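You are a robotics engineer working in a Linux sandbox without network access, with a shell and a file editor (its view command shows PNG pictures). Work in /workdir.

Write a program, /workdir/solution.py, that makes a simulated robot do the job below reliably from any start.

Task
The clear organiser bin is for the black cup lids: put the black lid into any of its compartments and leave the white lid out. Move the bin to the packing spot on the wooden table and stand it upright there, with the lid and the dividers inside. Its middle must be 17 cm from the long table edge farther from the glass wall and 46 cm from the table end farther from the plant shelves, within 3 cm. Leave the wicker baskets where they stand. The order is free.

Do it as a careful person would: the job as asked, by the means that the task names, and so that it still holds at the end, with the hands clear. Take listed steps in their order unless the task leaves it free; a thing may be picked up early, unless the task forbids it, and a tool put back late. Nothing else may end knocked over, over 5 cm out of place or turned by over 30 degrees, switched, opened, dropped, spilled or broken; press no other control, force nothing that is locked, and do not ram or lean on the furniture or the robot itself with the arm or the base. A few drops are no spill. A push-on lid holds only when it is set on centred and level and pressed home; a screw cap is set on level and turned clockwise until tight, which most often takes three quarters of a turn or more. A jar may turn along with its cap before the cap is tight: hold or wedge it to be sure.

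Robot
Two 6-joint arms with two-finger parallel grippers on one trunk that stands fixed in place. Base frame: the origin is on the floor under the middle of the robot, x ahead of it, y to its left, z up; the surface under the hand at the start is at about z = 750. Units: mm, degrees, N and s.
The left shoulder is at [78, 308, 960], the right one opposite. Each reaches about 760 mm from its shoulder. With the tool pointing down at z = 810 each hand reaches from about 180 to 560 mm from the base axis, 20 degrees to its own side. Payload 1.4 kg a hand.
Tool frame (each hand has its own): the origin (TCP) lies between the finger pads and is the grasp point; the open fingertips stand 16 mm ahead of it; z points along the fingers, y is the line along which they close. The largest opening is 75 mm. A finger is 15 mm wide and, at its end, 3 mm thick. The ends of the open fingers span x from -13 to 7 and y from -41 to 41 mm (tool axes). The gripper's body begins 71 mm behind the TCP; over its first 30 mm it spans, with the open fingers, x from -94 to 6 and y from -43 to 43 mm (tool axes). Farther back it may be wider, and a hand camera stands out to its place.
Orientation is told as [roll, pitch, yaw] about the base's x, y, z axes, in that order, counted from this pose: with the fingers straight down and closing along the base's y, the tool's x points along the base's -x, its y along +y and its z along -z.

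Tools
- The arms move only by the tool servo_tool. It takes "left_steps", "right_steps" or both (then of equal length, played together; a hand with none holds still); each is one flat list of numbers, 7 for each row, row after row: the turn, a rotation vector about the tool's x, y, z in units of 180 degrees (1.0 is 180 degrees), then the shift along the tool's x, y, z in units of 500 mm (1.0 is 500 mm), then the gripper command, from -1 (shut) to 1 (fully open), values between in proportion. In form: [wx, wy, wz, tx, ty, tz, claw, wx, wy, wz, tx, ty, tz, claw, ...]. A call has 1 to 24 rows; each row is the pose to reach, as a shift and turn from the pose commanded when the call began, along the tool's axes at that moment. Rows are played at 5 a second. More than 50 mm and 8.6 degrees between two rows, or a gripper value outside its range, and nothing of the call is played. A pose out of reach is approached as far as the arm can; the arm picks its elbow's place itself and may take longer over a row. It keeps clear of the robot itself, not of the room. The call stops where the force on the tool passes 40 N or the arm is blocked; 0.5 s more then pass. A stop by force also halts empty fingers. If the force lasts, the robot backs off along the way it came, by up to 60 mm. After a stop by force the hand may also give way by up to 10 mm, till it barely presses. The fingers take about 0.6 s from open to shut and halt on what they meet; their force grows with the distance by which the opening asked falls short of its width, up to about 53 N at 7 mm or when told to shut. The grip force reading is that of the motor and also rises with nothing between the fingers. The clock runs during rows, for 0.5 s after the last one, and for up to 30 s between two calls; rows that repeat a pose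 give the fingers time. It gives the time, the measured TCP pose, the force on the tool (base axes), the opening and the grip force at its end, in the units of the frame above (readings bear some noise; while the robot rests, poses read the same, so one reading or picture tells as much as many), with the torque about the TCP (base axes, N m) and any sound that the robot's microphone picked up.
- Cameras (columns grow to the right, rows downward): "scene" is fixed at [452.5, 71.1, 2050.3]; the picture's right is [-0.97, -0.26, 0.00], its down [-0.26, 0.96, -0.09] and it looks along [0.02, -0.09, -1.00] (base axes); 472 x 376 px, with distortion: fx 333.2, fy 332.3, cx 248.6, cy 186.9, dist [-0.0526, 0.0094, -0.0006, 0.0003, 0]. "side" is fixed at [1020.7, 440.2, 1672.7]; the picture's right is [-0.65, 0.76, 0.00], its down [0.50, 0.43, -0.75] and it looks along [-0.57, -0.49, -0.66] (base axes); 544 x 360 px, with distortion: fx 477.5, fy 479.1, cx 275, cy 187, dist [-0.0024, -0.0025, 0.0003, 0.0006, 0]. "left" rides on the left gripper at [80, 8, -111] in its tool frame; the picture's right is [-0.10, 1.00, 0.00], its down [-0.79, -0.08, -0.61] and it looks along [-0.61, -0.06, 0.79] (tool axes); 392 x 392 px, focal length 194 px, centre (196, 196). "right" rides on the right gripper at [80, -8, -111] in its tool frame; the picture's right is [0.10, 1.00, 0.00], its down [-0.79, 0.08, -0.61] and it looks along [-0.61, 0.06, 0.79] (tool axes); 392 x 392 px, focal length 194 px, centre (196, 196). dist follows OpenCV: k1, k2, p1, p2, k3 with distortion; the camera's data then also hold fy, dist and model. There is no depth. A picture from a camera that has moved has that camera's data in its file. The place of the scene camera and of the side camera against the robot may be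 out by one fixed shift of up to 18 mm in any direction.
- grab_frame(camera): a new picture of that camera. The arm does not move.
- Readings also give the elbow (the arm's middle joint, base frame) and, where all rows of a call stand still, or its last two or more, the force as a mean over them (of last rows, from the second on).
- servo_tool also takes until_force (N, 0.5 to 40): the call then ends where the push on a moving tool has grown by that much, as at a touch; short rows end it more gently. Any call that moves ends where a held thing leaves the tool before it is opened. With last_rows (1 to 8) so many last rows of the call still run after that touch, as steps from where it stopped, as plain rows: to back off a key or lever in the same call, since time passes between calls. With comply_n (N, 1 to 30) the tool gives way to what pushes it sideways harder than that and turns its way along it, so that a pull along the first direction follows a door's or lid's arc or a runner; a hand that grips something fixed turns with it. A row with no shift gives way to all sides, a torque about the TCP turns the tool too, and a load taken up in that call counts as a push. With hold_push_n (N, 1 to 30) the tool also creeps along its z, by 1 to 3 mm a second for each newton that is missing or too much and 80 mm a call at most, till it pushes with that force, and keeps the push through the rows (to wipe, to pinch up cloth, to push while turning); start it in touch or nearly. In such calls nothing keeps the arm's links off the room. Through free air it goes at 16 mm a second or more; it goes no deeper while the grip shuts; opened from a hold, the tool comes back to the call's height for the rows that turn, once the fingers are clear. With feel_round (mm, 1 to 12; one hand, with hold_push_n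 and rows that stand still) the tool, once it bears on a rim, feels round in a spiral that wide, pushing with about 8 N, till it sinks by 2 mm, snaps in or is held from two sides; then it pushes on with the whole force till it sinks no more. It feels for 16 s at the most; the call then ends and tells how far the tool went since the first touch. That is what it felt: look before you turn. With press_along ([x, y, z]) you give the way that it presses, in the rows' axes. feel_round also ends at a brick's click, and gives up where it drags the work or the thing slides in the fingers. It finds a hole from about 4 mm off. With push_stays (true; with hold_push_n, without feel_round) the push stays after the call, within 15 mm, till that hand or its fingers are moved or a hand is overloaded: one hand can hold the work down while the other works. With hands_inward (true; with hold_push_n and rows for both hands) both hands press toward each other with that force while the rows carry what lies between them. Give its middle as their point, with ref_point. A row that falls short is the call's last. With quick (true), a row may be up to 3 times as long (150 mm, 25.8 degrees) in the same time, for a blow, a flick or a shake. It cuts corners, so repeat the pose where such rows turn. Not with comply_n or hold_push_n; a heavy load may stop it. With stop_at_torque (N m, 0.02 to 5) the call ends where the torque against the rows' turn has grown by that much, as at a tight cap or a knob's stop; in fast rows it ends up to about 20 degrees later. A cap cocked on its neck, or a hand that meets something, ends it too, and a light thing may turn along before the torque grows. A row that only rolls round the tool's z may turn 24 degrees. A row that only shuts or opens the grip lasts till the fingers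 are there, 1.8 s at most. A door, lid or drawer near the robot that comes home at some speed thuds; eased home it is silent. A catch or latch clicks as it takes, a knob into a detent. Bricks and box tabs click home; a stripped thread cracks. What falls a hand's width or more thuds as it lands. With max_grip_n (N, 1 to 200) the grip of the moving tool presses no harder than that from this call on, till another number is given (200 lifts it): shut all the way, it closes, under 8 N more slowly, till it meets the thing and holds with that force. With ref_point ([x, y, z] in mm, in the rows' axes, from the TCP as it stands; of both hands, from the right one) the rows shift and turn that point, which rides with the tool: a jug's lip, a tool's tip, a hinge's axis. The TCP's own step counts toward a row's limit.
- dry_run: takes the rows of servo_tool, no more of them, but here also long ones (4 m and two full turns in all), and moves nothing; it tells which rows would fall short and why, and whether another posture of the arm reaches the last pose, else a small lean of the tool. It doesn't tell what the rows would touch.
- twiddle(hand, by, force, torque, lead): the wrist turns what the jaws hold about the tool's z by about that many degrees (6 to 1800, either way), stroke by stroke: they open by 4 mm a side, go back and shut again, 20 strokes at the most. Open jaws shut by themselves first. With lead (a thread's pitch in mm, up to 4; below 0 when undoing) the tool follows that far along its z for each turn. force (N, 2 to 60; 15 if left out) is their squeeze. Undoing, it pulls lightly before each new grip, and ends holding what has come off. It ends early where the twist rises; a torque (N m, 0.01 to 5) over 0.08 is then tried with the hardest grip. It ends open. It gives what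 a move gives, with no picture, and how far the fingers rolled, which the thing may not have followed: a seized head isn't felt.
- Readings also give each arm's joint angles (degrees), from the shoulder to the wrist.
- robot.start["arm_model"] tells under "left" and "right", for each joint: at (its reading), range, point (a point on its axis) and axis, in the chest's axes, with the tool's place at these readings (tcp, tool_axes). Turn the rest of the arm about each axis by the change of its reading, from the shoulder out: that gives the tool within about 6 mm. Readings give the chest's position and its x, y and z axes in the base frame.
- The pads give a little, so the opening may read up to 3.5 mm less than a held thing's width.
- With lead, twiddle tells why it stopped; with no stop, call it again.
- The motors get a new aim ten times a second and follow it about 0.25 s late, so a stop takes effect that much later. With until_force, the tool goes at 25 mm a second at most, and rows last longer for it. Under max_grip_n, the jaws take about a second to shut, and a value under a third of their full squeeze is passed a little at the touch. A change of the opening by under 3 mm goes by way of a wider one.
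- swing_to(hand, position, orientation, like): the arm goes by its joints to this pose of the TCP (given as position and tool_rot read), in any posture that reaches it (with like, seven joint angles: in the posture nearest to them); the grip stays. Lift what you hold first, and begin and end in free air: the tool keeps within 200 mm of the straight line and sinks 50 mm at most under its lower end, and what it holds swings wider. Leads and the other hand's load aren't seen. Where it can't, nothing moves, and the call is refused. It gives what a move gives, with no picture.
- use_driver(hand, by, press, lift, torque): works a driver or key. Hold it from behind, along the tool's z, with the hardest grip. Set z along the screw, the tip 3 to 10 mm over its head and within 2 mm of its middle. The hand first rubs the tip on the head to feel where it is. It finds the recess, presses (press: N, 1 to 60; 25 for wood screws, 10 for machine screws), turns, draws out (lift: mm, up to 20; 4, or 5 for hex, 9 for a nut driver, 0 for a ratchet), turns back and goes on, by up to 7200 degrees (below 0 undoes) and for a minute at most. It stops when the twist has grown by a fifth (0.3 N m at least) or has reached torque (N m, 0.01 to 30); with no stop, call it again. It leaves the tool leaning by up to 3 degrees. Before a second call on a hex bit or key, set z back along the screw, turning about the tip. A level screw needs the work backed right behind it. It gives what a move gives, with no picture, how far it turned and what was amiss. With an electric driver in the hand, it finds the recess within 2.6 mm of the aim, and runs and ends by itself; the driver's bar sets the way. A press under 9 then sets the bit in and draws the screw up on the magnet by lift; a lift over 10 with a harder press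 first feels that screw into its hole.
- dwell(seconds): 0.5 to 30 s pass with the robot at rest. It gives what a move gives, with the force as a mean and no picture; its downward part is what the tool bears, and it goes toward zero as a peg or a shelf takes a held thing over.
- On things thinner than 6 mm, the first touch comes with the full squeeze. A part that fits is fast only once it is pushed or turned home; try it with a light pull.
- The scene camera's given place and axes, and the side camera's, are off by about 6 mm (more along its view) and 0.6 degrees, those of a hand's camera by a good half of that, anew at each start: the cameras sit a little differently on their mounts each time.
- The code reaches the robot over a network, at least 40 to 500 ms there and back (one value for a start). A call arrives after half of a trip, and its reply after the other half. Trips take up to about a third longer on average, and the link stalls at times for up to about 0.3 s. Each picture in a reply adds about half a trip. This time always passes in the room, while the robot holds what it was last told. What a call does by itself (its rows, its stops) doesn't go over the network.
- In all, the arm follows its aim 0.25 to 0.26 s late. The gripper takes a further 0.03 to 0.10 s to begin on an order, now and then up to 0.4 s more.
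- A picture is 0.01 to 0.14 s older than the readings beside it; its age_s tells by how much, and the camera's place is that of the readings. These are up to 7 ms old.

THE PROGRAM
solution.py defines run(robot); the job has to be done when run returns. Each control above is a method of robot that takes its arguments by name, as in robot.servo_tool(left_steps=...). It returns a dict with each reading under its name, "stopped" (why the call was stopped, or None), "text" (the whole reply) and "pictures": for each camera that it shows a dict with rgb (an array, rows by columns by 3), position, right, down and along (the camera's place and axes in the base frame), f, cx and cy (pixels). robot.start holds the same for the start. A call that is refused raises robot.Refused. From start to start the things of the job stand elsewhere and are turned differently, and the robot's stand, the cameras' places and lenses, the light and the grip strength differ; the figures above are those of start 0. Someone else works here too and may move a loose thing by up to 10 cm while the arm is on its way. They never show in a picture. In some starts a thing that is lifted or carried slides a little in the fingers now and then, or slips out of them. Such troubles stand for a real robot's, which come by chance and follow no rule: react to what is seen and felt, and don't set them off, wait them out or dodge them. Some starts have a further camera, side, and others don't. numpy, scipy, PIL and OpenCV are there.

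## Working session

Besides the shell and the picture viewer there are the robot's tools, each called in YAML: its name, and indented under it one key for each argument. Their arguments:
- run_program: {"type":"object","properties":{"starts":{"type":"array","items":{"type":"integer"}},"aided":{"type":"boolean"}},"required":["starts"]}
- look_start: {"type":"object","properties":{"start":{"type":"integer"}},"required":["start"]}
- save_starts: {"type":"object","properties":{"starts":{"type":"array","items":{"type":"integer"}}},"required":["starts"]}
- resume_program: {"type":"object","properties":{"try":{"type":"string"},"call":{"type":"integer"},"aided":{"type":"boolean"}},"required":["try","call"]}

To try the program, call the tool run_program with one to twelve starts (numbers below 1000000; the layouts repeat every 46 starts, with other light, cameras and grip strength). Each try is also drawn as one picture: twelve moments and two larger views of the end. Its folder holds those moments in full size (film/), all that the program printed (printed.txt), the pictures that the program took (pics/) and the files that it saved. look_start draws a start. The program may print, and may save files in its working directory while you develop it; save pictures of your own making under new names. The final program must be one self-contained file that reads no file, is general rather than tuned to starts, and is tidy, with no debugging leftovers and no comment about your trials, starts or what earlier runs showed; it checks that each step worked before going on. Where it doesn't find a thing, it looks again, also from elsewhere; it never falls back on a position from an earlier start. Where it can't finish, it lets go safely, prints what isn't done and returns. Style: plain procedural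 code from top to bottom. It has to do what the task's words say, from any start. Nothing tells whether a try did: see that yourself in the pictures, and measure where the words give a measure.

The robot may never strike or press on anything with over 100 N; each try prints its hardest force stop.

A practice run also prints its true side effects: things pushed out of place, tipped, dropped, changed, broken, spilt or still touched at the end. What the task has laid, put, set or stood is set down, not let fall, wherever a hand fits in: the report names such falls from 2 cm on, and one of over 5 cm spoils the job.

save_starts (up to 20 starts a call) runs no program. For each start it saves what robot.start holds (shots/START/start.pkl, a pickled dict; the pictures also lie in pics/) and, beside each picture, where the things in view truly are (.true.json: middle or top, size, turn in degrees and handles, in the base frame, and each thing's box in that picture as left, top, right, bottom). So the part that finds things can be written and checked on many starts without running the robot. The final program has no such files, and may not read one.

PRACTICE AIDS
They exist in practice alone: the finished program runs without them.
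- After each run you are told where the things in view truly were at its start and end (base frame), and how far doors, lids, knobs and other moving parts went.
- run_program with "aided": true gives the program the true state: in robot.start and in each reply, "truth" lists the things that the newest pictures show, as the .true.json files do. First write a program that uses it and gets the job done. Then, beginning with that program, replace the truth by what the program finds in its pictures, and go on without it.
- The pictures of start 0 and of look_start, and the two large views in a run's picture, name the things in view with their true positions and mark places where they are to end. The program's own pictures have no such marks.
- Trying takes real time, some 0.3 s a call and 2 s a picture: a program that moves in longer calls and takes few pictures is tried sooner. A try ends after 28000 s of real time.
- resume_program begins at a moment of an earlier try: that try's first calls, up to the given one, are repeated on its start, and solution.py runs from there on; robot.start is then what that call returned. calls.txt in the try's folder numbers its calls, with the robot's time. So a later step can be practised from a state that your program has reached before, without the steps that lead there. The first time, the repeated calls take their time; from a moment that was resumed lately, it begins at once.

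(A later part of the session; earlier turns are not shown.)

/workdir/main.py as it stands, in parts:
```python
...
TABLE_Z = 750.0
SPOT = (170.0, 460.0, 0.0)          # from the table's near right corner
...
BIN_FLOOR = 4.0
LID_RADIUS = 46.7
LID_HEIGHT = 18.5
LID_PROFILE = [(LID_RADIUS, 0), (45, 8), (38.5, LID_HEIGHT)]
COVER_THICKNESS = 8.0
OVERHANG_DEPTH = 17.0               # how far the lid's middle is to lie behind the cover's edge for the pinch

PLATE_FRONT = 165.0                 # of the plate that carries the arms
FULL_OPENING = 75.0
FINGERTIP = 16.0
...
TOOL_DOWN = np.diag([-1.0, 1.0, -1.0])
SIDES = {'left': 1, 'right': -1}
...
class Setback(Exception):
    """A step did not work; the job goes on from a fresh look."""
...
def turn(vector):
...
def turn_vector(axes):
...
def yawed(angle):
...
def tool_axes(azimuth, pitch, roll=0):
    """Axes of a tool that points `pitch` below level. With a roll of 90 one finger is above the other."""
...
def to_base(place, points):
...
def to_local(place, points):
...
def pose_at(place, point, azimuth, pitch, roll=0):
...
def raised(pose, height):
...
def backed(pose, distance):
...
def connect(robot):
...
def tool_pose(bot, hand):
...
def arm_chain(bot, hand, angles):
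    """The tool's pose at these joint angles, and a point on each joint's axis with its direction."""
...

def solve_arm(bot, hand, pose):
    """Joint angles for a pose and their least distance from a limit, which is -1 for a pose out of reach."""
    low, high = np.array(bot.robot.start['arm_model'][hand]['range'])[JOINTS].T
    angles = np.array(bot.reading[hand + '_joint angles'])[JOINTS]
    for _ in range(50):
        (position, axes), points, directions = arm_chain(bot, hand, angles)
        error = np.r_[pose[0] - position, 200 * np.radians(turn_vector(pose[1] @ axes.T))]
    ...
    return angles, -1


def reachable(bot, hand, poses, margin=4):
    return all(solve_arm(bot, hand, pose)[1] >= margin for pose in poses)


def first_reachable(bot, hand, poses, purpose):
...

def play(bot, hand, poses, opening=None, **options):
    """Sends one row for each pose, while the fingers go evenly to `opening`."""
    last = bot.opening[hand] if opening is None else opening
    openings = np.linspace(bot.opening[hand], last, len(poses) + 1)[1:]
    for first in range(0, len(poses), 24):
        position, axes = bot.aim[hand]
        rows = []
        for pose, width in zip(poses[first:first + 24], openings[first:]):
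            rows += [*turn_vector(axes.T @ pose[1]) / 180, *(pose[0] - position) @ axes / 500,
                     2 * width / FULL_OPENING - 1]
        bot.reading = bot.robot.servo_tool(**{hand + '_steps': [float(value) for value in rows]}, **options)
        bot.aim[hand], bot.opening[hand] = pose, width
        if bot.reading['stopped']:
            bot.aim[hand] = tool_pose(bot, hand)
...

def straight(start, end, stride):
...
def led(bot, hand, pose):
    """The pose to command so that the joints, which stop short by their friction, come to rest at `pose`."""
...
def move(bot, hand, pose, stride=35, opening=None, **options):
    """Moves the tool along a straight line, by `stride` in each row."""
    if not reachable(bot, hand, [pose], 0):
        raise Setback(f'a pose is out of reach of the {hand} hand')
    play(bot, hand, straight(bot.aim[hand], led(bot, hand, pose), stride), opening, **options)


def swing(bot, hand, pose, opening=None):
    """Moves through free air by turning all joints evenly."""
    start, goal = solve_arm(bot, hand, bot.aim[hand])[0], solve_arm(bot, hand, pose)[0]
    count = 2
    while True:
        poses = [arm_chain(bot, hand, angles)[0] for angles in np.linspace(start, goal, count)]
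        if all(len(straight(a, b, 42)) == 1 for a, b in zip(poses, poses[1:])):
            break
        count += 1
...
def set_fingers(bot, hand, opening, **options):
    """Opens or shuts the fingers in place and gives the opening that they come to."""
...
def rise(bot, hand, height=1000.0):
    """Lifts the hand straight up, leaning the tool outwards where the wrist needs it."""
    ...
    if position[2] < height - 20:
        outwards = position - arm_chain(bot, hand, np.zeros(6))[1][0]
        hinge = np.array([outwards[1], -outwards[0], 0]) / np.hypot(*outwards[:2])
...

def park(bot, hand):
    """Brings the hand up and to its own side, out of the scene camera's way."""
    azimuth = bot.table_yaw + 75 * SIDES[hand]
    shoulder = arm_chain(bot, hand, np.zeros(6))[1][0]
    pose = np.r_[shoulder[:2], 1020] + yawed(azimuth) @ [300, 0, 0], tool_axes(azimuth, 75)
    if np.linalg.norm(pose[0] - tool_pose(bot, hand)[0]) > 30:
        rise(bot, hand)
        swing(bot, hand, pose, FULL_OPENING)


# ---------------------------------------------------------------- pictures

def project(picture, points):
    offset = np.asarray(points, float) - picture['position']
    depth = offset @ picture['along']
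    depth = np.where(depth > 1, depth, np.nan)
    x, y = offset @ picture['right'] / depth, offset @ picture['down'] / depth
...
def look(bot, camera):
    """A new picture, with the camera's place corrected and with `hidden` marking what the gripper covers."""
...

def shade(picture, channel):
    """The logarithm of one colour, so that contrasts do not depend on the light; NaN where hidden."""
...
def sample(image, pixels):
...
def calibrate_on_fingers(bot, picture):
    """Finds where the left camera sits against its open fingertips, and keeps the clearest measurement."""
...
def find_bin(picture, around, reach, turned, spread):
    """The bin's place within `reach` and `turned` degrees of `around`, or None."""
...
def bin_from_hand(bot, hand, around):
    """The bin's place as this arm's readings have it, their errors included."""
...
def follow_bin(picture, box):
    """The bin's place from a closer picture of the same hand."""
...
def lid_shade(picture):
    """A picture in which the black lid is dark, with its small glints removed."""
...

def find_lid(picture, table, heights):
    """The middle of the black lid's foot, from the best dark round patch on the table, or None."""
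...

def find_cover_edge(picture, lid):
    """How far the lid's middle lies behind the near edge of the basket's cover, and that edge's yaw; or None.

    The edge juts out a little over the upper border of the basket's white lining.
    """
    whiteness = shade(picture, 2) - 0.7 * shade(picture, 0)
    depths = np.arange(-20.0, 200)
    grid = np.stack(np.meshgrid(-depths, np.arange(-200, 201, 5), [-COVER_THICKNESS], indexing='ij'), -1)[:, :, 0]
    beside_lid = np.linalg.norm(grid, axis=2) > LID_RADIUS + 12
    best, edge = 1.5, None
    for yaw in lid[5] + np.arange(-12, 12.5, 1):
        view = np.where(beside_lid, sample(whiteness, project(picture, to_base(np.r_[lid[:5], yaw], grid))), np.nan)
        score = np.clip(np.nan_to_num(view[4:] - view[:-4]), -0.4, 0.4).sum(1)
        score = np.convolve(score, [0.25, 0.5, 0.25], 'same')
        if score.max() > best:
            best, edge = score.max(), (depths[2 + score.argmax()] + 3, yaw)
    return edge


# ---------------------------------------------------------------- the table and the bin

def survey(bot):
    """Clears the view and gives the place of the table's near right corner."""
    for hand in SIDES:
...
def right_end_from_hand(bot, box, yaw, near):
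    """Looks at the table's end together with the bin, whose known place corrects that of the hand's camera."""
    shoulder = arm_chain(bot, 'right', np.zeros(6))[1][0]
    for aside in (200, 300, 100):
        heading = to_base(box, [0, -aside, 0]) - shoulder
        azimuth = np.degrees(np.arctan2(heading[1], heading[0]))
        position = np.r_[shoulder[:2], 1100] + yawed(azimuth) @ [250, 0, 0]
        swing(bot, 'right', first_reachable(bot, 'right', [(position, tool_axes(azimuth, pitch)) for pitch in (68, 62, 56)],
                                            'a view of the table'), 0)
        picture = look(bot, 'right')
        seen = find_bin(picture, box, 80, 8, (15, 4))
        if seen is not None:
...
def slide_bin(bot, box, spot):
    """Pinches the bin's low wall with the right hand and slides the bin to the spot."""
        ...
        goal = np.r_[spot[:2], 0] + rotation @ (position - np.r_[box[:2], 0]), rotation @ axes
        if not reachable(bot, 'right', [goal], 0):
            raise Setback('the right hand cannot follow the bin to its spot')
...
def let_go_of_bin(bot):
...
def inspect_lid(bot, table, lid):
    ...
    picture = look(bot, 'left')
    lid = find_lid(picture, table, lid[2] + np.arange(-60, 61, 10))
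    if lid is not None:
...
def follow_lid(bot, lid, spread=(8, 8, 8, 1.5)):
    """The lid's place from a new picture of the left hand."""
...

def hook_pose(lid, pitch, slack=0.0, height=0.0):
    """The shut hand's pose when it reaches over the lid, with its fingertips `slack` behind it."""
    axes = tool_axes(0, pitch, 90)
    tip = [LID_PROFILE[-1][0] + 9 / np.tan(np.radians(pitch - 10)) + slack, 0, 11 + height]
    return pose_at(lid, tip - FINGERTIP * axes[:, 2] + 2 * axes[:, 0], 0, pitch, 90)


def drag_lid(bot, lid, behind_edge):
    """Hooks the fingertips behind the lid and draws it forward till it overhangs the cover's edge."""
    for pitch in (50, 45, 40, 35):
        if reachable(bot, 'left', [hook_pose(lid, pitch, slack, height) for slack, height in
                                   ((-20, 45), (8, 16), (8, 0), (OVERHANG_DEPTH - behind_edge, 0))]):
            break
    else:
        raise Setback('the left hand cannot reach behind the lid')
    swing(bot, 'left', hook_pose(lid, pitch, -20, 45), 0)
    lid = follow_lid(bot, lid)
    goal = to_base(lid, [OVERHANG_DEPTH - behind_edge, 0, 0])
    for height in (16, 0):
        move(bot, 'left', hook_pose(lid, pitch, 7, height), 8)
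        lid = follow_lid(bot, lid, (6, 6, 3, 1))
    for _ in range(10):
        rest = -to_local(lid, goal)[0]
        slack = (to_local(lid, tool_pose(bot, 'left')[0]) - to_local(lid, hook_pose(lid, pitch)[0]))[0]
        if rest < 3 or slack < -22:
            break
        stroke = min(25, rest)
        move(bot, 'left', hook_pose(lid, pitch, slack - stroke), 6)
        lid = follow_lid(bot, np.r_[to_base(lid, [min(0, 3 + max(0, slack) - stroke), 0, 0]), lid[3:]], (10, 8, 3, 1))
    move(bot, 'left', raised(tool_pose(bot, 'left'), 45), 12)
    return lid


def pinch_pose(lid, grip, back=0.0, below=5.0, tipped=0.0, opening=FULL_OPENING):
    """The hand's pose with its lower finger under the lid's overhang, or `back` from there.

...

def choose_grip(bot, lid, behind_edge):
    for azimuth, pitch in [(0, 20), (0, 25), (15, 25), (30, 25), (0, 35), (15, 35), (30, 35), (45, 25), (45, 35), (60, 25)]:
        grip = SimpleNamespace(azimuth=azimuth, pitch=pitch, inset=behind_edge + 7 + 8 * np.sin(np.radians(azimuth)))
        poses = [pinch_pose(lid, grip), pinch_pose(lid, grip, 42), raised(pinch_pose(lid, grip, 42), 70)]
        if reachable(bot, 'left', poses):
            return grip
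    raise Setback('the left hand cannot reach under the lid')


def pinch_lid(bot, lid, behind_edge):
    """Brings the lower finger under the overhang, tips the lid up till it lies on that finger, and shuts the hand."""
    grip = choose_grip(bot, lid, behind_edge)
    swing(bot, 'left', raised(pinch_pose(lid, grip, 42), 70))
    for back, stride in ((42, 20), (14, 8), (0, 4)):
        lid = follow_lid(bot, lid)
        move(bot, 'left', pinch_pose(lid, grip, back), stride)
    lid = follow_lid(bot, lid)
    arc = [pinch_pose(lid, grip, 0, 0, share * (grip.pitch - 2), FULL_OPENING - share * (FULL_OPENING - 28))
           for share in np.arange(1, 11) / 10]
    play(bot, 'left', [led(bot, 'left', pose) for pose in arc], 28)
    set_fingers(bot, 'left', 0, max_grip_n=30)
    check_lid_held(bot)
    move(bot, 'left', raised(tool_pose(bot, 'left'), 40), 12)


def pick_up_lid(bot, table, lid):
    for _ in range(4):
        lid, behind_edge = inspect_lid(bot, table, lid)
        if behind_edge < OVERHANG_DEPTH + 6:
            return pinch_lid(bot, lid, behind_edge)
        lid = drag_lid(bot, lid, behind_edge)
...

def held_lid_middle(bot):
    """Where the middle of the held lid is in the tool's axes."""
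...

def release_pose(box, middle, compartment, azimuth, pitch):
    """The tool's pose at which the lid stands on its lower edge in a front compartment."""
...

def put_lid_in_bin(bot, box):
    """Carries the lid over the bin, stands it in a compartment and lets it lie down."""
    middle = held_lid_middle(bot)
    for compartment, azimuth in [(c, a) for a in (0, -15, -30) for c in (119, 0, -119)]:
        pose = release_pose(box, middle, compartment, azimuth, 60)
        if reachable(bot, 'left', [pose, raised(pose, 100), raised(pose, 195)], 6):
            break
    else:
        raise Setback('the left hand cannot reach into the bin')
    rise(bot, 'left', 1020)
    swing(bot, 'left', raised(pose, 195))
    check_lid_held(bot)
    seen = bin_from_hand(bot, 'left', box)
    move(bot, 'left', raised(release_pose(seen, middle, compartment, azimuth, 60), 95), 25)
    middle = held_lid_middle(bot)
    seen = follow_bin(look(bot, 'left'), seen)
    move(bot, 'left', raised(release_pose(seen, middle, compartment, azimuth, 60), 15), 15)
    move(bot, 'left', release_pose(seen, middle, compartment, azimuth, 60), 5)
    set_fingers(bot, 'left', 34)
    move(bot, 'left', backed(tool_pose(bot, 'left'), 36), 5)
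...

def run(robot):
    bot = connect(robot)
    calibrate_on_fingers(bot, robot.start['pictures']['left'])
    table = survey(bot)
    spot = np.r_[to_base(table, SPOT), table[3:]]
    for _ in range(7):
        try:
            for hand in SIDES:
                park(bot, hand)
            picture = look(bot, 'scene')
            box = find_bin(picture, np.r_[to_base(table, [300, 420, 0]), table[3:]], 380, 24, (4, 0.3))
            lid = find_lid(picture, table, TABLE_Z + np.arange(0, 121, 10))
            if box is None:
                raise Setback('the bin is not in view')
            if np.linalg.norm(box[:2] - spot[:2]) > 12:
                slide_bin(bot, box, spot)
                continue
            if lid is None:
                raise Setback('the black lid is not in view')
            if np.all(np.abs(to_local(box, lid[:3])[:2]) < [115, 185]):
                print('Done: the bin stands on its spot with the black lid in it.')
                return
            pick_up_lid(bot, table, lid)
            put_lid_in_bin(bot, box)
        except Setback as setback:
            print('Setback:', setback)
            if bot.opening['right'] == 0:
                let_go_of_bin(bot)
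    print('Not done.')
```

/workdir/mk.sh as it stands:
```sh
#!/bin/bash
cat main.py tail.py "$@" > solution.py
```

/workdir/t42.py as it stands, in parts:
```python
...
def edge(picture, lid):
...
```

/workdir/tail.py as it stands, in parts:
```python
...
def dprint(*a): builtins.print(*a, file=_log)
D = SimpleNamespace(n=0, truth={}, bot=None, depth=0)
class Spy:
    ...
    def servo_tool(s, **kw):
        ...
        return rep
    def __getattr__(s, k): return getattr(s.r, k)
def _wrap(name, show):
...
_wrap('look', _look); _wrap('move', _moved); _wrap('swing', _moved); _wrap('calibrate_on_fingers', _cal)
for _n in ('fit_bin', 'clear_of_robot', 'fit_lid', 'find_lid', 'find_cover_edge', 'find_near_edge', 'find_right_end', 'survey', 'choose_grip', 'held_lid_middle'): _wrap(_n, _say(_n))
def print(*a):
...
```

View /workdir/v/a.png

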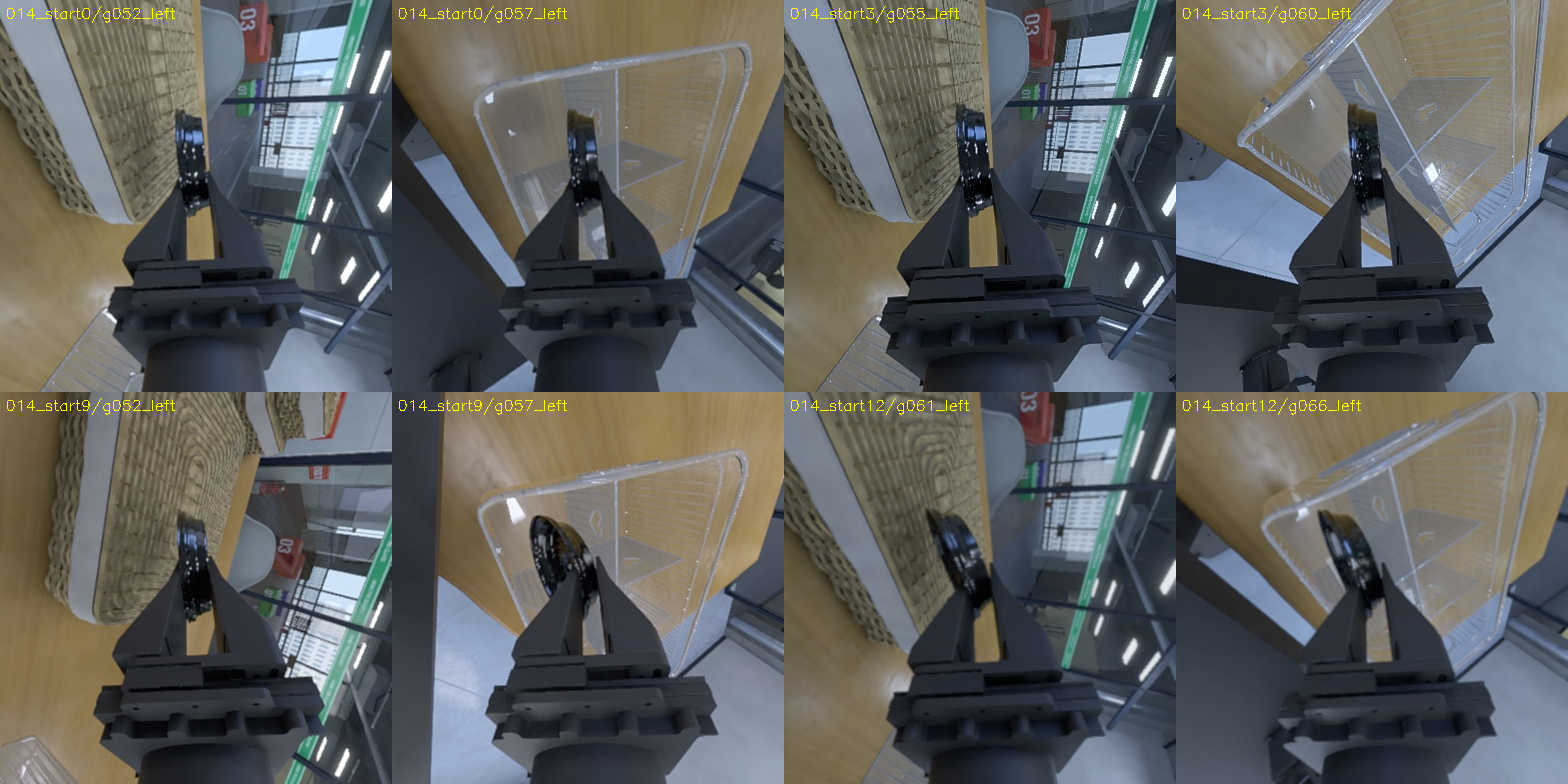

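```bash
cd /workdir && cp main.py main_v1.py && python - <<'EOF'
import re
s=open('main.py').read()
def sub(old,new):
    global s
    assert s.count(old)==1,(s.count(old),old)
    s=s.replace(old,new)
def subfn(name,new):
    global s
    m=re.search(r'^def %s\(.*?(?=^\n\n(?:def |# ---)|\Z)'%name,s,re.S|re.M)
    assert m,name
    s=s[:m.start()]+(new.strip('\n')+'\n' if new else '')+s[m.end()+(0 if new else 2):]

subfn('reachable','''
def joint_path(bot, hand, pose, count):
    """The tool's poses on the way to `pose` when all joints turn evenly."""
    start, goal = solve_arm(bot, hand, bot.aim[hand])[0], solve_arm(bot, hand, pose)[0]
    return [arm_chain(bot, hand, angles)[0] for angles in np.linspace(start, goal, count)]


def steps(bot, hand, poses, openings):
    """The argument that gives servo_tool or dry_run one row for each pose."""
    position, axes = bot.aim[hand]
    rows = [[*turn_vector(axes.T @ pose[1]) / 180, *(pose[0] - position) @ axes / 500, 2 * opening / FULL_OPENING - 1]
            for pose, opening in zip(poses, openings)]
    return {hand + '_steps': np.ravel(rows).tolist()}


def reachable(bot, hand, poses, margin=4):
    """Whether the arm can go through these poses, with room at its joints' limits and clear of the robot itself."""
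    if any(solve_arm(bot, hand, pose)[1] < margin for pose in poses):
        return False
    path = joint_path(bot, hand, poses[0], 8)[1:] + poses[1:]
    return 'fall short' not in bot.robot.dry_run(**steps(bot, hand, path, [bot.opening[hand]] * len(path)))['text']
''')
subfn('play','''
def play(bot, hand, poses, opening=None, **options):
    """Sends one row for each pose, while the fingers go evenly to `opening`."""
    last = bot.opening[hand] if opening is None else opening
    openings = np.linspace(bot.opening[hand], last, len(poses) + 1)[1:]
    for first in range(0, len(poses), 24):
        part = slice(first, first + 24)
        bot.reading = bot.robot.servo_tool(**steps(bot, hand, poses[part], openings[part]), **options)
        bot.aim[hand], bot.opening[hand] = poses[part][-1], openings[part][-1]
        if bot.reading['stopped'] or 'out of reach' in bot.reading['text']:
            bot.aim[hand] = tool_pose(bot, hand)
            raise Setback(f'the {hand} hand stopped: {bot.reading["stopped"] or "out of reach"}')
''')
sub('''    if not reachable(bot, hand, [pose], 0):
        raise Setback(f'a pose is out of reach of the {hand} hand')
''','''    if solve_arm(bot, hand, pose)[1] < 0:
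        raise Setback(f'a pose is out of reach of the {hand} hand')
''')
subfn('swing','''
def swing(bot, hand, pose, opening=None):
    """Moves through free air by turning all joints evenly."""
    poses = joint_path(bot, hand, pose, 2)
    while any(len(straight(a, b, 42)) > 1 for a, b in zip(poses, poses[1:])):
        poses = joint_path(bot, hand, pose, len(poses) + 1)
    play(bot, hand, straight(bot.aim[hand], poses[0], 42)[:-1] + poses, opening)
''')
subfn('park','''
def park(bot, hand):
    """Brings the hand up and to its own side, out of the scene camera's way.

    Rows are relative, so the move ends with an absolute one, which cancels what they have drifted.
    """
    azimuth = bot.table_yaw + 75 * SIDES[hand]
    pose = np.r_[shoulder(bot, hand)[:2], 1020] + yawed(azimuth) @ [300, 0, 0], tool_axes(azimuth, 75)
    if np.linalg.norm(pose[0] - bot.aim[hand][0]) > 1:
        rise(bot, hand)
        swing(bot, hand, pose, 0 if hand == 'left' and holds_lid(bot) else FULL_OPENING)
        orientation = Rotation.from_matrix(pose[1] @ TOOL_DOWN).as_euler('xyz', degrees=True)
        bot.reading = bot.robot.swing_to(hand=hand, position=pose[0].tolist(), orientation=orientation.tolist(),
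                                         like=list(bot.reading[hand + '_joint angles']))
        bot.aim[hand] = pose
''')
sub('''def solve_arm(bot, hand, pose):''','''def shoulder(bot, hand):
    return arm_chain(bot, hand, np.zeros(6))[1][0]


def solve_arm(bot, hand, pose):''')
sub("outwards = position - arm_chain(bot, hand, np.zeros(6))[1][0]","outwards = position - shoulder(bot, hand)")
sub('''    shoulder = arm_chain(bot, 'right', np.zeros(6))[1][0]
    for aside in (200, 300, 100):
        heading = to_base(box, [0, -aside, 0]) - shoulder
        azimuth = np.degrees(np.arctan2(heading[1], heading[0]))
        position = np.r_[shoulder[:2], 1100] + yawed(azimuth) @ [250, 0, 0]
        swing(bot, 'right', first_reachable(bot, 'right', [(position, tool_axes(azimuth, pitch)) for pitch in (68, 62, 56)],
                                            'a view of the table'), 0)
        picture = look(bot, 'right')
''','''    for aside in (200, 300, 100):
        picture = look_towards(bot, 'right', to_base(box, [0, -aside, 0]))
''')
sub('''def shade(picture, channel):''','''def look_towards(bot, hand, point):
    """A wide view of the table from a hand held high, in the direction of `point`."""
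    heading = point - shoulder(bot, hand)
    azimuth = np.degrees(np.arctan2(heading[1], heading[0]))
    position = np.r_[shoulder(bot, hand)[:2], 1100] + yawed(azimuth) @ [250, 0, 0]
    poses = [(position, tool_axes(azimuth, pitch)) for pitch in (68, 62, 56)]
    swing(bot, hand, first_reachable(bot, hand, poses, 'a view of the table'), 0)
    return look(bot, hand)


def shade(picture, channel):''')
subfn('find_lid','''
def find_lid(picture, table, heights, least):
    """The place on the table where a ring of the lid's size is darkest against what is round it, or None.

    The lid's flat top may mirror a lamp, so only its rim counts. A full match scores 1; it must pass `least`.
    """
    image, step = lid_shade(picture), 4
    grid = np.stack(np.meshgrid(np.arange(-60, 860, step), np.arange(-60, 1420, step), [0], indexing='ij'), -1)[:, :, 0]
    best, lid = least, None
    for z in heights:
        points = to_base(np.r_[table[:2], z, table[3:]], grid)
        view, score = sample(image, project(picture, points + [0, 0, LID_HEIGHT / 3])), 0
        for angle in range(0, 360, 15):
            shifts = np.int32(np.round(np.outer([39, 44, 54, 59], yawed(angle)[0, :2]) / step))
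            views = [np.roll(view, shift, (0, 1)) for shift in shifts]
            score = score + np.tanh(np.nan_to_num(np.minimum(*views[2:]) - np.minimum(*views[:2])) / 0.3) / 24
        score = np.where(grid[..., 0] > 0, cv2.blur(score, (3, 3)), 0)
        if score.max() > best:
            best, lid = score.max(), np.r_[points.reshape(-1, 3)[score.argmax()], 0, 0, table[5]]
    return lid
''')
subfn('find_cover_edge','''
def find_cover_edge(picture, lid):
    """How far the lid's middle lies behind the near edge of the basket's cover, and that edge's yaw; or None.

    The edge juts out a little over the basket's white lining, the first whitish line in front of the lid.
    """
    whiteness = shade(picture, 2) - 0.7 * shade(picture, 0)
    depths, yaws = np.arange(-20.0, 200), lid[5] + np.arange(-12, 13)
    grid = np.stack(np.meshgrid(-depths, np.arange(-200, 201, 5), [-COVER_THICKNESS], indexing='ij'), -1)[:, :, 0]
    beside_lid = np.linalg.norm(grid, axis=2) > LID_RADIUS + 12
    scores = []
    for yaw in yaws:
        view = np.where(beside_lid, sample(whiteness, project(picture, to_base(np.r_[lid[:5], yaw], grid))), np.nan)
        score = np.clip(np.nan_to_num(view[4:] - view[:-4]), -0.4, 0.4).sum(1)
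        scores.append(np.convolve(score, [0.25, 0.5, 0.25], 'same'))
    scores = np.array(scores)
    clear = np.flatnonzero(scores.max(0) > 2.4)
    if len(clear) == 0:
        return None
    nearest = scores[:, :clear[0] + 22]
    row, column = np.unravel_index(nearest.argmax(), nearest.shape)
    return depths[2 + column] + 3, yaws[row]
''')
sub("if not reachable(bot, 'right', [goal], 0):","if not reachable(bot, 'right', [goal], 0.5):")
sub("find_lid(picture, table, lid[2] + np.arange(-60, 61, 10))","find_lid(picture, table, TABLE_Z + np.arange(-30, 136, 15), 0.75)")
subfn('hook_pose','''
def hook_pose(lid, pitch, slack=0.0, height=0.0):
    """The shut hand's pose when it reaches over the lid, with its fingertips `slack` behind it."""
    axes = tool_axes(0, pitch, 90)
    tip = [LID_PROFILE[-1][0] + 3 + 9 / np.tan(np.radians(pitch - 10)) + slack, 0, 9 + height]
    return pose_at(lid, tip - FINGERTIP * axes[:, 2] + 2 * axes[:, 0], 0, pitch, 90)
''')
subfn('drag_lid','''
def drag_lid(bot, lid, behind_edge):
    """Hooks the fingertips behind the lid and draws it forward till it overhangs the cover's edge."""
    way = behind_edge - OVERHANG_DEPTH
    for pitch in (55, 65, 50, 75, 45, 40, 35):
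        if reachable(bot, 'left', [hook_pose(lid, pitch, *point) for point in ((-20, 45), (8, 16), (8, 0), (-way, 0))], 2):
            break
    else:
        raise Setback('the left hand cannot reach behind the lid')
    swing(bot, 'left', hook_pose(lid, pitch, -20, 45), 0)
    lid = follow_lid(bot, lid)
    goal = to_base(lid, [-way, 0, 0])
    for height in (16, 0):
        move(bot, 'left', hook_pose(lid, pitch, 6, height), 8)
        lid = follow_lid(bot, lid, (6, 6, 3, 1))
    hook = to_base(lid, [6, 0, 0])
    for _ in range(10):
        rest, slack = -to_local(lid, goal)[0], to_local(lid, hook)[0]
        if rest < 4 or slack < -25:
            break
        stroke = min(25, rest)
        move(bot, 'left', hook_pose(lid, pitch, slack - stroke), 6)
        hook = to_base(lid, [slack - stroke, 0, 0])
        lid = follow_lid(bot, np.r_[to_base(lid, [min(0, 3 + max(0, slack) - stroke), 0, 0]), lid[3:]], (10, 8, 3, 1))
    move(bot, 'left', hook_pose(lid, pitch, 3), 6)
    move(bot, 'left', hook_pose(lid, pitch, 0, 45), 12)
    return lid
''')
subfn('pinch_pose','''
def pinch_pose(lid, grip, below=5.0, tipped=0.0, opening=FULL_OPENING):
    """The hand's pose with its lower finger `below` the lid's overhang.

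    With `tipped` the finger has raised the lid's rim by that angle, and has slid a little farther under it.
    """
    axes, heading, up = tool_axes(grip.azimuth, grip.pitch, 90), yawed(grip.azimuth)[:, 0], np.array([0, 0, 1.0])
    pitch, angle = np.radians([grip.pitch, tipped])
    depth = LID_RADIUS - grip.inset * heading[0]
    tip = np.array([-grip.inset, 0, 0]) - (depth * np.tan(pitch) + below) * up
    tip += 2 * LID_RADIUS * ((1 - np.cos(angle)) * heading + np.sin(angle) * up) + 6 * (angle / pitch) ** 3 * axes[:, 2]
    upwards = np.sin(pitch) * heading + np.cos(pitch) * up
    return pose_at(lid, tip - FINGERTIP * axes[:, 2] + opening / 2 * upwards - axes[:, 0], grip.azimuth, grip.pitch, 90)


def pinch_approach(lid, grip):
    """The poses by which the lower finger comes down in front of the lid and goes under it."""
    before = backed(pinch_pose(lid, grip, 8), 48)
    return [raised(before, 55), before, backed(pinch_pose(lid, grip, 6), 15), pinch_pose(lid, grip)]
''')
subfn('choose_grip','''
def choose_grip(bot, lid, behind_edge):
    """The straightest and flattest way under the lid that the arm has room for."""
    for azimuth, pitch in [(0, 20), (0, 25), (15, 25), (30, 25), (0, 35), (15, 35), (30, 35), (45, 25), (45, 35), (15, 45),
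                           (30, 45), (45, 45), (60, 35), (45, 52), (30, 52)]:
        grip = SimpleNamespace(azimuth=azimuth, pitch=pitch, inset=behind_edge + 7 + 8 * np.sin(np.radians(azimuth)))
        poses = pinch_approach(lid, grip)
        if reachable(bot, 'left', poses + [raised(pose, -4) for pose in poses], 3):
            return grip
    raise Setback('the left hand cannot reach under the lid')
''')
subfn('pinch_lid','''
def pinch_lid(bot, lid, behind_edge):
    """Brings the lower finger under the overhang, tips the lid up till it lies on that finger, and shuts the hand."""
    grip = choose_grip(bot, lid, behind_edge)
    swing(bot, 'left', pinch_approach(lid, grip)[0], FULL_OPENING)
    lid = follow_lid(bot, lid)
    try:
        for stage, stride in ((1, 20), (2, 8), (3, 4)):
            move(bot, 'left', pinch_approach(lid, grip)[stage], stride)
            lid = follow_lid(bot, lid)
    except Setback:
        play(bot, 'left', straight(bot.aim['left'], pinch_approach(lid, grip)[1], 8))
        raise
    arc = [pinch_pose(lid, grip, 0, share * (grip.pitch - 2), FULL_OPENING - share * (FULL_OPENING - 28))
           for share in np.arange(1, 11) / 10]
    play(bot, 'left', [led(bot, 'left', pose) for pose in arc], 28)
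    set_fingers(bot, 'left', 0, max_grip_n=30)
    check_lid_held(bot)
    move(bot, 'left', raised(tool_pose(bot, 'left'), 50), 12)
    check_lid_held(bot)
''')
subfn('check_lid_held','''
def holds_lid(bot):
    return bot.opening['left'] == 0 and 6 < bot.reading['left_opening'] < 26


def check_lid_held(bot):
    if not holds_lid(bot):
        raise Setback('the lid is not in the fingers')


def lid_sag(bot):
    """By how much the held lid hangs below the line of the fingers: the more it does, the farther they shut."""
    angles = np.arange(40, -1, -1)
    widths = LID_HEIGHT * np.cos(np.radians(angles)) - (LID_RADIUS - LID_PROFILE[-1][0]) * np.sin(np.radians(angles))
    return np.interp(bot.reading['left_opening'] + 0.7, widths, angles)
''')
subfn('held_lid_middle','''
def lid_side_offset(bot, picture):
    """How far the held lid lies to the side of the fingers, from where its outline ends in the hand's picture."""
    position, axes = tool_pose(bot, 'left')
    angles = np.linspace(0, 2 * np.pi, 72, endpoint=False)
    ring = LID_RADIUS * np.c_[np.cos(angles), 0 * angles, 1 + np.sin(angles)] @ turn([lid_sag(bot), 0, 0]).T
    offsets, upwards = np.arange(-20, 21), np.outer([1, 2, 3, 4], [0, -1])
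    pixels = np.array([project(picture, position + (ring + [offset, -6, -GRIP_DEPTH]) @ axes.T) for offset in offsets])
    ends = pixels[np.arange(len(offsets)), pixels[..., 1].argmin(1), None]
    image = lid_shade(picture)
    contrast = np.nanmean(sample(image, ends + upwards) - sample(image, ends - upwards), 1)
    return offsets[np.argmax(contrast - 0.005 * np.abs(offsets))]
''')
subfn('release_pose','''
def leaning_pose(stand, lean, depth=GRIP_DEPTH, opening=LID_HEIGHT):
    """The hand's pose when the lid stands on its far edge at `stand` and leans on the lower finger, `depth` behind the TCP."""
    rim = 2 * LID_RADIUS * turn([0, lean, 0]) @ [-1, 0, 0]
    return pose_at(stand, rim + tool_axes(0, RELEASE_PITCH, 90) @ [0, opening / 2, depth], 0, RELEASE_PITCH, 90)


def lay_lid_down(bot, stand):
    """Stands the lid on its far edge, loosens the grip, and lowers the near edge till it slides off the finger."""
    lean = RELEASE_PITCH + lid_sag(bot)
    move(bot, 'left', raised(leaning_pose(stand, lean), 15), 15)
    check_lid_held(bot)
    lean = RELEASE_PITCH + lid_sag(bot)
    move(bot, 'left', raised(leaning_pose(stand, lean), -5), 5)
    set_fingers(bot, 'left', 30)
    arc = [leaning_pose(stand, lean + share * (38 - lean), GRIP_DEPTH - share ** 2 * (GRIP_DEPTH + FINGERTIP), 30)
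           for share in np.arange(1, 13) / 12]
    play(bot, 'left', [led(bot, 'left', pose) for pose in arc])
    move(bot, 'left', backed(arc[-1], 20), 5)
    move(bot, 'left', raised(backed(arc[-1], 35), 50), 20)


def stand_in_bin(box, compartment, azimuth, offset=0.0):
    """Where the lid's far edge is to meet the floor of a front compartment, for a lid held `offset` to the side."""
    point = np.array([-62, compartment, BIN_FLOOR]) + yawed(azimuth) @ [34, -offset, 0]
    return np.r_[to_base(box, point), box[3:5], box[5] + azimuth]
''')
subfn('put_lid_in_bin','''
def put_lid_in_bin(bot, box):
    """Carries the lid over the bin and lays it down in a front compartment."""
    rise(bot, 'left', 1020)
    for compartment, azimuth in [(c, a) for c in (122, 0) for a in (0, -15, -30, 15, -45)]:
        stand = stand_in_bin(box, compartment, azimuth)
        poses = [raised(leaning_pose(stand, RELEASE_PITCH), height) for height in (190, 95, -15)]
        if reachable(bot, 'left', poses + [leaning_pose(stand, 85), backed(leaning_pose(stand, 38, -FINGERTIP), 35)], 6):
            break
    else:
        raise Setback('the left hand cannot reach into the bin')
    swing(bot, 'left', poses[0])
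    check_lid_held(bot)
    seen = bin_from_hand(bot, 'left', box)
    move(bot, 'left', raised(leaning_pose(stand_in_bin(seen, compartment, azimuth), RELEASE_PITCH + lid_sag(bot)), 95), 25)
    check_lid_held(bot)
    picture = look(bot, 'left')
    lay_lid_down(bot, stand_in_bin(follow_bin(picture, seen), compartment, azimuth, lid_side_offset(bot, picture)))
''')
sub('''OVERHANG_DEPTH = 17.0               # how far the lid's middle is to lie behind the cover's edge for the pinch
''','''COVER_HEIGHT = 103.0                # of the lidded basket
OVERHANG_DEPTH = 17.0               # how far the lid's middle is to lie behind the cover's edge for the pinch
GRIP_DEPTH = 12.0                   # how far the held lid reaches behind the TCP
RELEASE_PITCH = 54.0
''')
subfn('run','''
def run(robot):
    bot = connect(robot)
    calibrate_on_fingers(bot, robot.start['pictures']['left'])
    table = survey(bot)
    spot = np.r_[to_base(table, SPOT), table[3:]]
    for _ in range(8):
        try:
            for hand in SIDES:
                park(bot, hand)
            picture = look(bot, 'scene')
            box = find_bin(picture, np.r_[to_base(table, [300, 420, 0]), table[3:]], 380, 32, (4, 0.3))
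            if box is None:
                raise Setback('the bin is not in view')
            if np.linalg.norm(box[:2] - spot[:2]) > 12:
                slide_bin(bot, box, spot)
                continue
            if not holds_lid(bot):
                lid = find_lid(picture, table, [TABLE_Z, TABLE_Z + COVER_HEIGHT], 0.6)
                if lid is None:
                    raise Setback('the black lid is not in view')
                if np.all(np.abs(to_local(box, lid[:3])[:2]) < [115, 185]):
                    print('Done: the bin stands on its spot with the black lid in it.')
                    return
                pick_up_lid(bot, table, np.r_[lid[:2], TABLE_Z + COVER_HEIGHT, lid[3:]])
            put_lid_in_bin(bot, box)
        except (Setback, robot.Refused) as setback:
            print('Setback:', setback)
            if bot.opening['right'] == 0:
                let_go_of_bin(bot)
    print('Not done.')
''')
open('main.py','w').write(s)
t=open('tail.py').read()
t=t.replace("'held_lid_middle'","'lid_side_offset', 'lid_sag', 'stand_in_bin'")
t=t.replace("    def __getattr__(s, k)","""    def dry_run(s, **kw):
        rep = s.r.dry_run(**kw); D.n += 1
        if 'short' in rep['text']: dprint('%3d' % D.n, 'dry', sys._getframe(2).f_code.co_name, rep['text'][:150])
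        return rep
    def swing_to(s, **kw):
        rep = s.r.swing_to(**kw); D.n += 1; dprint('%3d' % D.n, 'swing_to', kw['hand'], np.array(rep[kw['hand'] + '_position']) - kw['position'])
        return rep
    def __getattr__(s, k)""")
open('tail.py','w').write(t)
EOF
python - <<'EOF'
exec(open('/workdir/main.py').read())
a=tool_axes(0,54,90); print(a)
print(turn([30,0,0])@[0,0,1], turn([0,54,0])@[-1,0,0])
EOF
./mk.sh
```

```text
[[-4.95380036e-17  8.09016994e-01  5.87785252e-01]
 [ 1.00000000e+00  6.12323400e-17  0.00000000e+00]
 [-3.59914664e-17  5.87785252e-01 -8.09016994e-01]]
[ 0.        -0.5        0.8660254] [-0.58778525  0.          0.80901699]
```

run_program:
  starts: [32,29,1,6,0,3,9,12]
  aided: true

```text
start 32: the program ran to its end; ended at 114 s after 84 calls; force stops 0; side effects: none; picture: runs/016_start32/film.png
truly, at the start (base frame, mm): cup lid middle [247.0, 488.0, 863.0], turned -45.0 degrees; clear organiser bin middle [541.0, 122.0, 838.0], turned -45.0 degrees; wooden table top [438.0, 438.0, 750.0], turned -45.0 degrees; large basket lid middle [247.0, 601.0, 849.0], turned -45.0 degrees; large lidded basket middle [247.0, 601.0, 797.0], turned -45.0 degrees; cup lid middle [56.0, 467.0, 759.0], turned -45.0 degrees; short divider middle [582.0, 78.0, 818.0], turned 45.0 degrees; long divider middle [537.0, 119.0, 818.0], turned -45.0 degrees
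truly, at the end (base frame, mm): cup lid middle [300.0, 121.0, 763.0], turned -79.0 degrees; clear organiser bin middle [428.0, 72.0, 838.0], turned -45.0 degrees; wooden table top [438.0, 438.0, 750.0], turned -45.0 degrees; short divider middle [386.0, 114.0, 818.0], turned 45.0 degrees; long divider middle [425.0, 69.0, 818.0], turned -46.0 degrees
Setback: the left hand stopped: out of reach
Setback: the left hand stopped: out of reach
Setback: the left hand stopped: out of reach
Setback: the left hand stopped: out of reach
Setback: the left hand stopped: out of reach
Setback: the left hand stopped: out of reach
Not done.

start 29: the program ran to its end; ended at 123 s after 91 calls; force stops 0; side effects: none; picture: runs/016_start29/film.png
truly, at the start (base frame, mm): cup lid middle [177.0, 559.0, 863.0], turned -45.0 degrees; clear organiser bin middle [571.0, 29.0, 838.0], turned -45.0 degrees; wooden table top [368.0, 509.0, 750.0], turned -45.0 degrees; short divider middle [527.0, 70.0, 818.0], turned 45.0 degrees; long divider middle [567.0, 25.0, 818.0], turned -45.0 degrees; short divider middle [612.0, -15.0, 818.0], turned 45.0 degrees; large basket lid middle [177.0, 672.0, 849.0], turned -45.0 degrees; cup lid middle [25.0, 498.0, 759.0], turned -45.0 degrees; large lidded basket middle [177.0, 672.0, 797.0], turned -45.0 degrees
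truly, at the end (base frame, mm): cup lid middle [297.0, 107.0, 763.0], turned -120.0 degrees; clear organiser bin middle [348.0, 151.0, 838.0], turned -74.0 degrees; wooden table top [368.0, 509.0, 750.0], turned -45.0 degrees; long divider middle [345.0, 148.0, 818.0], turned -74.0 degrees; short divider middle [330.0, 207.0, 818.0], turned 16.0 degrees; short divider middle [364.0, 92.0, 818.0], turned 34.0 degrees
Setback: the left hand stopped: out of reach
Setback: the left hand stopped: out of reach
Setback: the left hand stopped: out of reach
Setback: the left hand stopped: out of reach
Setback: the left hand stopped: out of reach
Setback: the left hand stopped: out of reach
Not done.

start 1: the program ran to its end; ended at 114 s after 84 calls; force stops 0; side effects: none; picture: runs/016_start1/film.png
truly, at the start (base frame, mm): cup lid middle [283.0, 523.0, 863.0], turned -45.0 degrees; clear organiser bin middle [598.0, 76.0, 838.0], turned -45.0 degrees; wooden table top [474.0, 474.0, 750.0], turned -45.0 degrees; large basket lid middle [283.0, 636.0, 849.0], turned -45.0 degrees; large lidded basket middle [283.0, 636.0, 797.0], turned -45.0 degrees; cup lid middle [110.0, 484.0, 759.0], turned -45.0 degrees; short divider middle [639.0, 32.0, 818.0], turned 45.0 degrees; long divider middle [595.0, 73.0, 818.0], turned -45.0 degrees
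truly, at the end (base frame, mm): cup lid middle [324.0, 150.0, 763.0], turned -79.0 degrees; clear organiser bin middle [452.0, 103.0, 838.0], turned -47.0 degrees; wooden table top [474.0, 474.0, 750.0], turned -45.0 degrees; cup lid middle [110.0, 484.0, 759.0], turned -45.0 degrees; large basket lid middle [283.0, 636.0, 849.0], turned -45.0 degrees; large lidded basket middle [283.0, 636.0, 797.0], turned -45.0 degrees
Done: the bin stands on its spot with the black lid in it.

start 6: the program ran to its end; ended at 194 s after 120 calls; force stops 0; side effects: black lid is still touched; picture: runs/016_start6/film.png
truly, at the start (base frame, mm): cup lid middle [248.0, 558.0, 863.0], turned -45.0 degrees; clear organiser bin middle [510.0, 74.0, 838.0], turned -45.0 degrees; wooden table top [438.0, 509.0, 750.0], turned -45.0 degrees; large basket lid middle [247.0, 672.0, 849.0], turned -45.0 degrees; large lidded basket middle [247.0, 672.0, 797.0], turned -45.0 degrees; cup lid middle [-62.0, 602.0, 759.0], turned -45.0 degrees; short divider middle [551.0, 30.0, 818.0], turned 45.0 degrees; long divider middle [506.0, 71.0, 818.0], turned -45.0 degrees; short divider middle [466.0, 115.0, 818.0], turned 45.0 degrees
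truly, at the end (base frame, mm): cup lid middle [-160.0, 643.0, 1245.0], turned -137.0 degrees; clear organiser bin middle [419.0, 140.0, 838.0], turned -48.0 degrees; wooden table top [438.0, 509.0, 750.0], turned -45.0 degrees
Setback: the lid is not where it was
Setback: the lid is not where it was
Setback: the lid is not where it was
Setback: the bin is not where it was
Setback: it found no way there; nothing moved
Setback: it found no way there; nothing moved
Setback: it found no way there; nothing moved
Not done.

start 0: the program ran to its end; ended at 122 s after 83 calls; force stops 0; side effects: none; picture: runs/016_start0/film.png
truly, at the start (base frame, mm): cup lid middle [520.0, 270.0, 863.0], turned -90.0 degrees; clear organiser bin middle [548.0, -341.0, 838.0], turned -90.0 degrees; wooden table top [620.0, 100.0, 750.0], turned -90.0 degrees; long divider middle [543.0, -341.0, 818.0], turned -90.0 degrees; short divider middle [546.0, -281.0, 818.0], turned 0.0 degrees; cup lid middle [370.0, 331.0, 759.0], turned -90.0 degrees; short divider middle [546.0, -401.0, 818.0], turned 0.0 degrees; large basket lid middle [600.0, 350.0, 849.0], turned -90.0 degrees; large lidded basket middle [600.0, 350.0, 797.0], turned -90.0 degrees
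truly, at the end (base frame, mm): cup lid middle [304.0, -26.0, 763.0], turned -94.0 degrees; clear organiser bin middle [358.0, -147.0, 838.0], turned -92.0 degrees; wooden table top [620.0, 100.0, 750.0], turned -90.0 degrees; cup lid middle [370.0, 331.0, 759.0], turned -90.0 degrees
Done: the bin stands on its spot with the black lid in it.

start 3: the program ran to its end; ended at 117 s after 87 calls; force stops 0; side effects: none; picture: runs/016_start3/film.png
truly, at the start (base frame, mm): cup lid middle [620.0, 170.0, 863.0], turned -90.0 degrees; clear organiser bin middle [524.0, -177.0, 838.0], turned -90.0 degrees; wooden table top [720.0, 0.0, 750.0], turned -90.0 degrees; short divider middle [522.0, -237.0, 818.0], turned 0.0 degrees; long divider middle [519.0, -177.0, 818.0], turned -90.0 degrees; short divider middle [522.0, -117.0, 818.0], turned 0.0 degrees; cup lid middle [470.0, 557.0, 759.0], turned -90.0 degrees; large basket lid middle [700.0, 250.0, 849.0], turned -90.0 degrees; large lidded basket middle [700.0, 250.0, 797.0], turned -90.0 degrees
truly, at the end (base frame, mm): cup lid middle [388.0, -126.0, 763.0], turned -106.0 degrees; clear organiser bin middle [450.0, -243.0, 838.0], turned -89.0 degrees; wooden table top [720.0, 0.0, 750.0], turned -90.0 degrees; cup lid middle [470.0, 557.0, 759.0], turned -90.0 degrees
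Done: the bin stands on its spot with the black lid in it.

start 9: the program ran to its end; ended at 128 s after 87 calls; force stops 0; side effects: cup lid was let fall 4 cm into its place; picture: runs/016_start9/film.png
truly, at the start (base frame, mm): cup lid middle [212.0, 594.0, 863.0], turned -45.0 degrees; clear organiser bin middle [587.0, 8.0, 838.0], turned -45.0 degrees; wooden table top [403.0, 544.0, 750.0], turned -45.0 degrees; short divider middle [544.0, 49.0, 818.0], turned 45.0 degrees; long divider middle [584.0, 4.0, 818.0], turned -45.0 degrees; short divider middle [629.0, -36.0, 818.0], turned 45.0 degrees; large basket lid middle [212.0, 707.0, 849.0], turned -45.0 degrees
truly, at the end (base frame, mm): cup lid middle [335.0, 155.0, 763.0], turned -33.0 degrees; clear organiser bin middle [384.0, 178.0, 838.0], turned -62.0 degrees; wooden table top [403.0, 544.0, 750.0], turned -45.0 degrees; cup lid middle [28.0, 566.0, 759.0], turned -45.0 degrees; large basket lid middle [213.0, 709.0, 849.0], turned -45.0 degrees; large lidded basket middle [212.0, 707.0, 797.0], turned -45.0 degrees
Done: the bin stands on its spot with the black lid in it.

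start 12: the program ran to its end; ended at 140 s after 97 calls; force stops 0; side effects: cup lid was let fall 4 cm into its place; picture: runs/016_start12/film.png
truly, at the start (base frame, mm): cup lid middle [520.0, 220.0, 863.0], turned -90.0 degrees; clear organiser bin middle [595.0, -125.0, 838.0], turned -90.0 degrees; wooden table top [620.0, 50.0, 750.0], turned -90.0 degrees; large basket lid middle [600.0, 300.0, 849.0], turned -90.0 degrees; large lidded basket middle [600.0, 300.0, 797.0], turned -90.0 degrees; short divider middle [593.0, -185.0, 818.0], turned 0.0 degrees; long divider middle [590.0, -125.0, 818.0], turned -90.0 degrees; cup lid middle [370.0, 566.0, 759.0], turned -90.0 degrees; short divider middle [593.0, -65.0, 818.0], turned 0.0 degrees
truly, at the end (base frame, mm): cup lid middle [300.0, -64.0, 763.0], turned -71.0 degrees; clear organiser bin middle [356.0, -193.0, 838.0], turned -90.0 degrees; wooden table top [620.0, 50.0, 750.0], turned -90.0 degrees
Setback: the left hand does not see the bin
Setback: the left hand does not see the bin
Done: the bin stands on its spot with the black lid in it.
```

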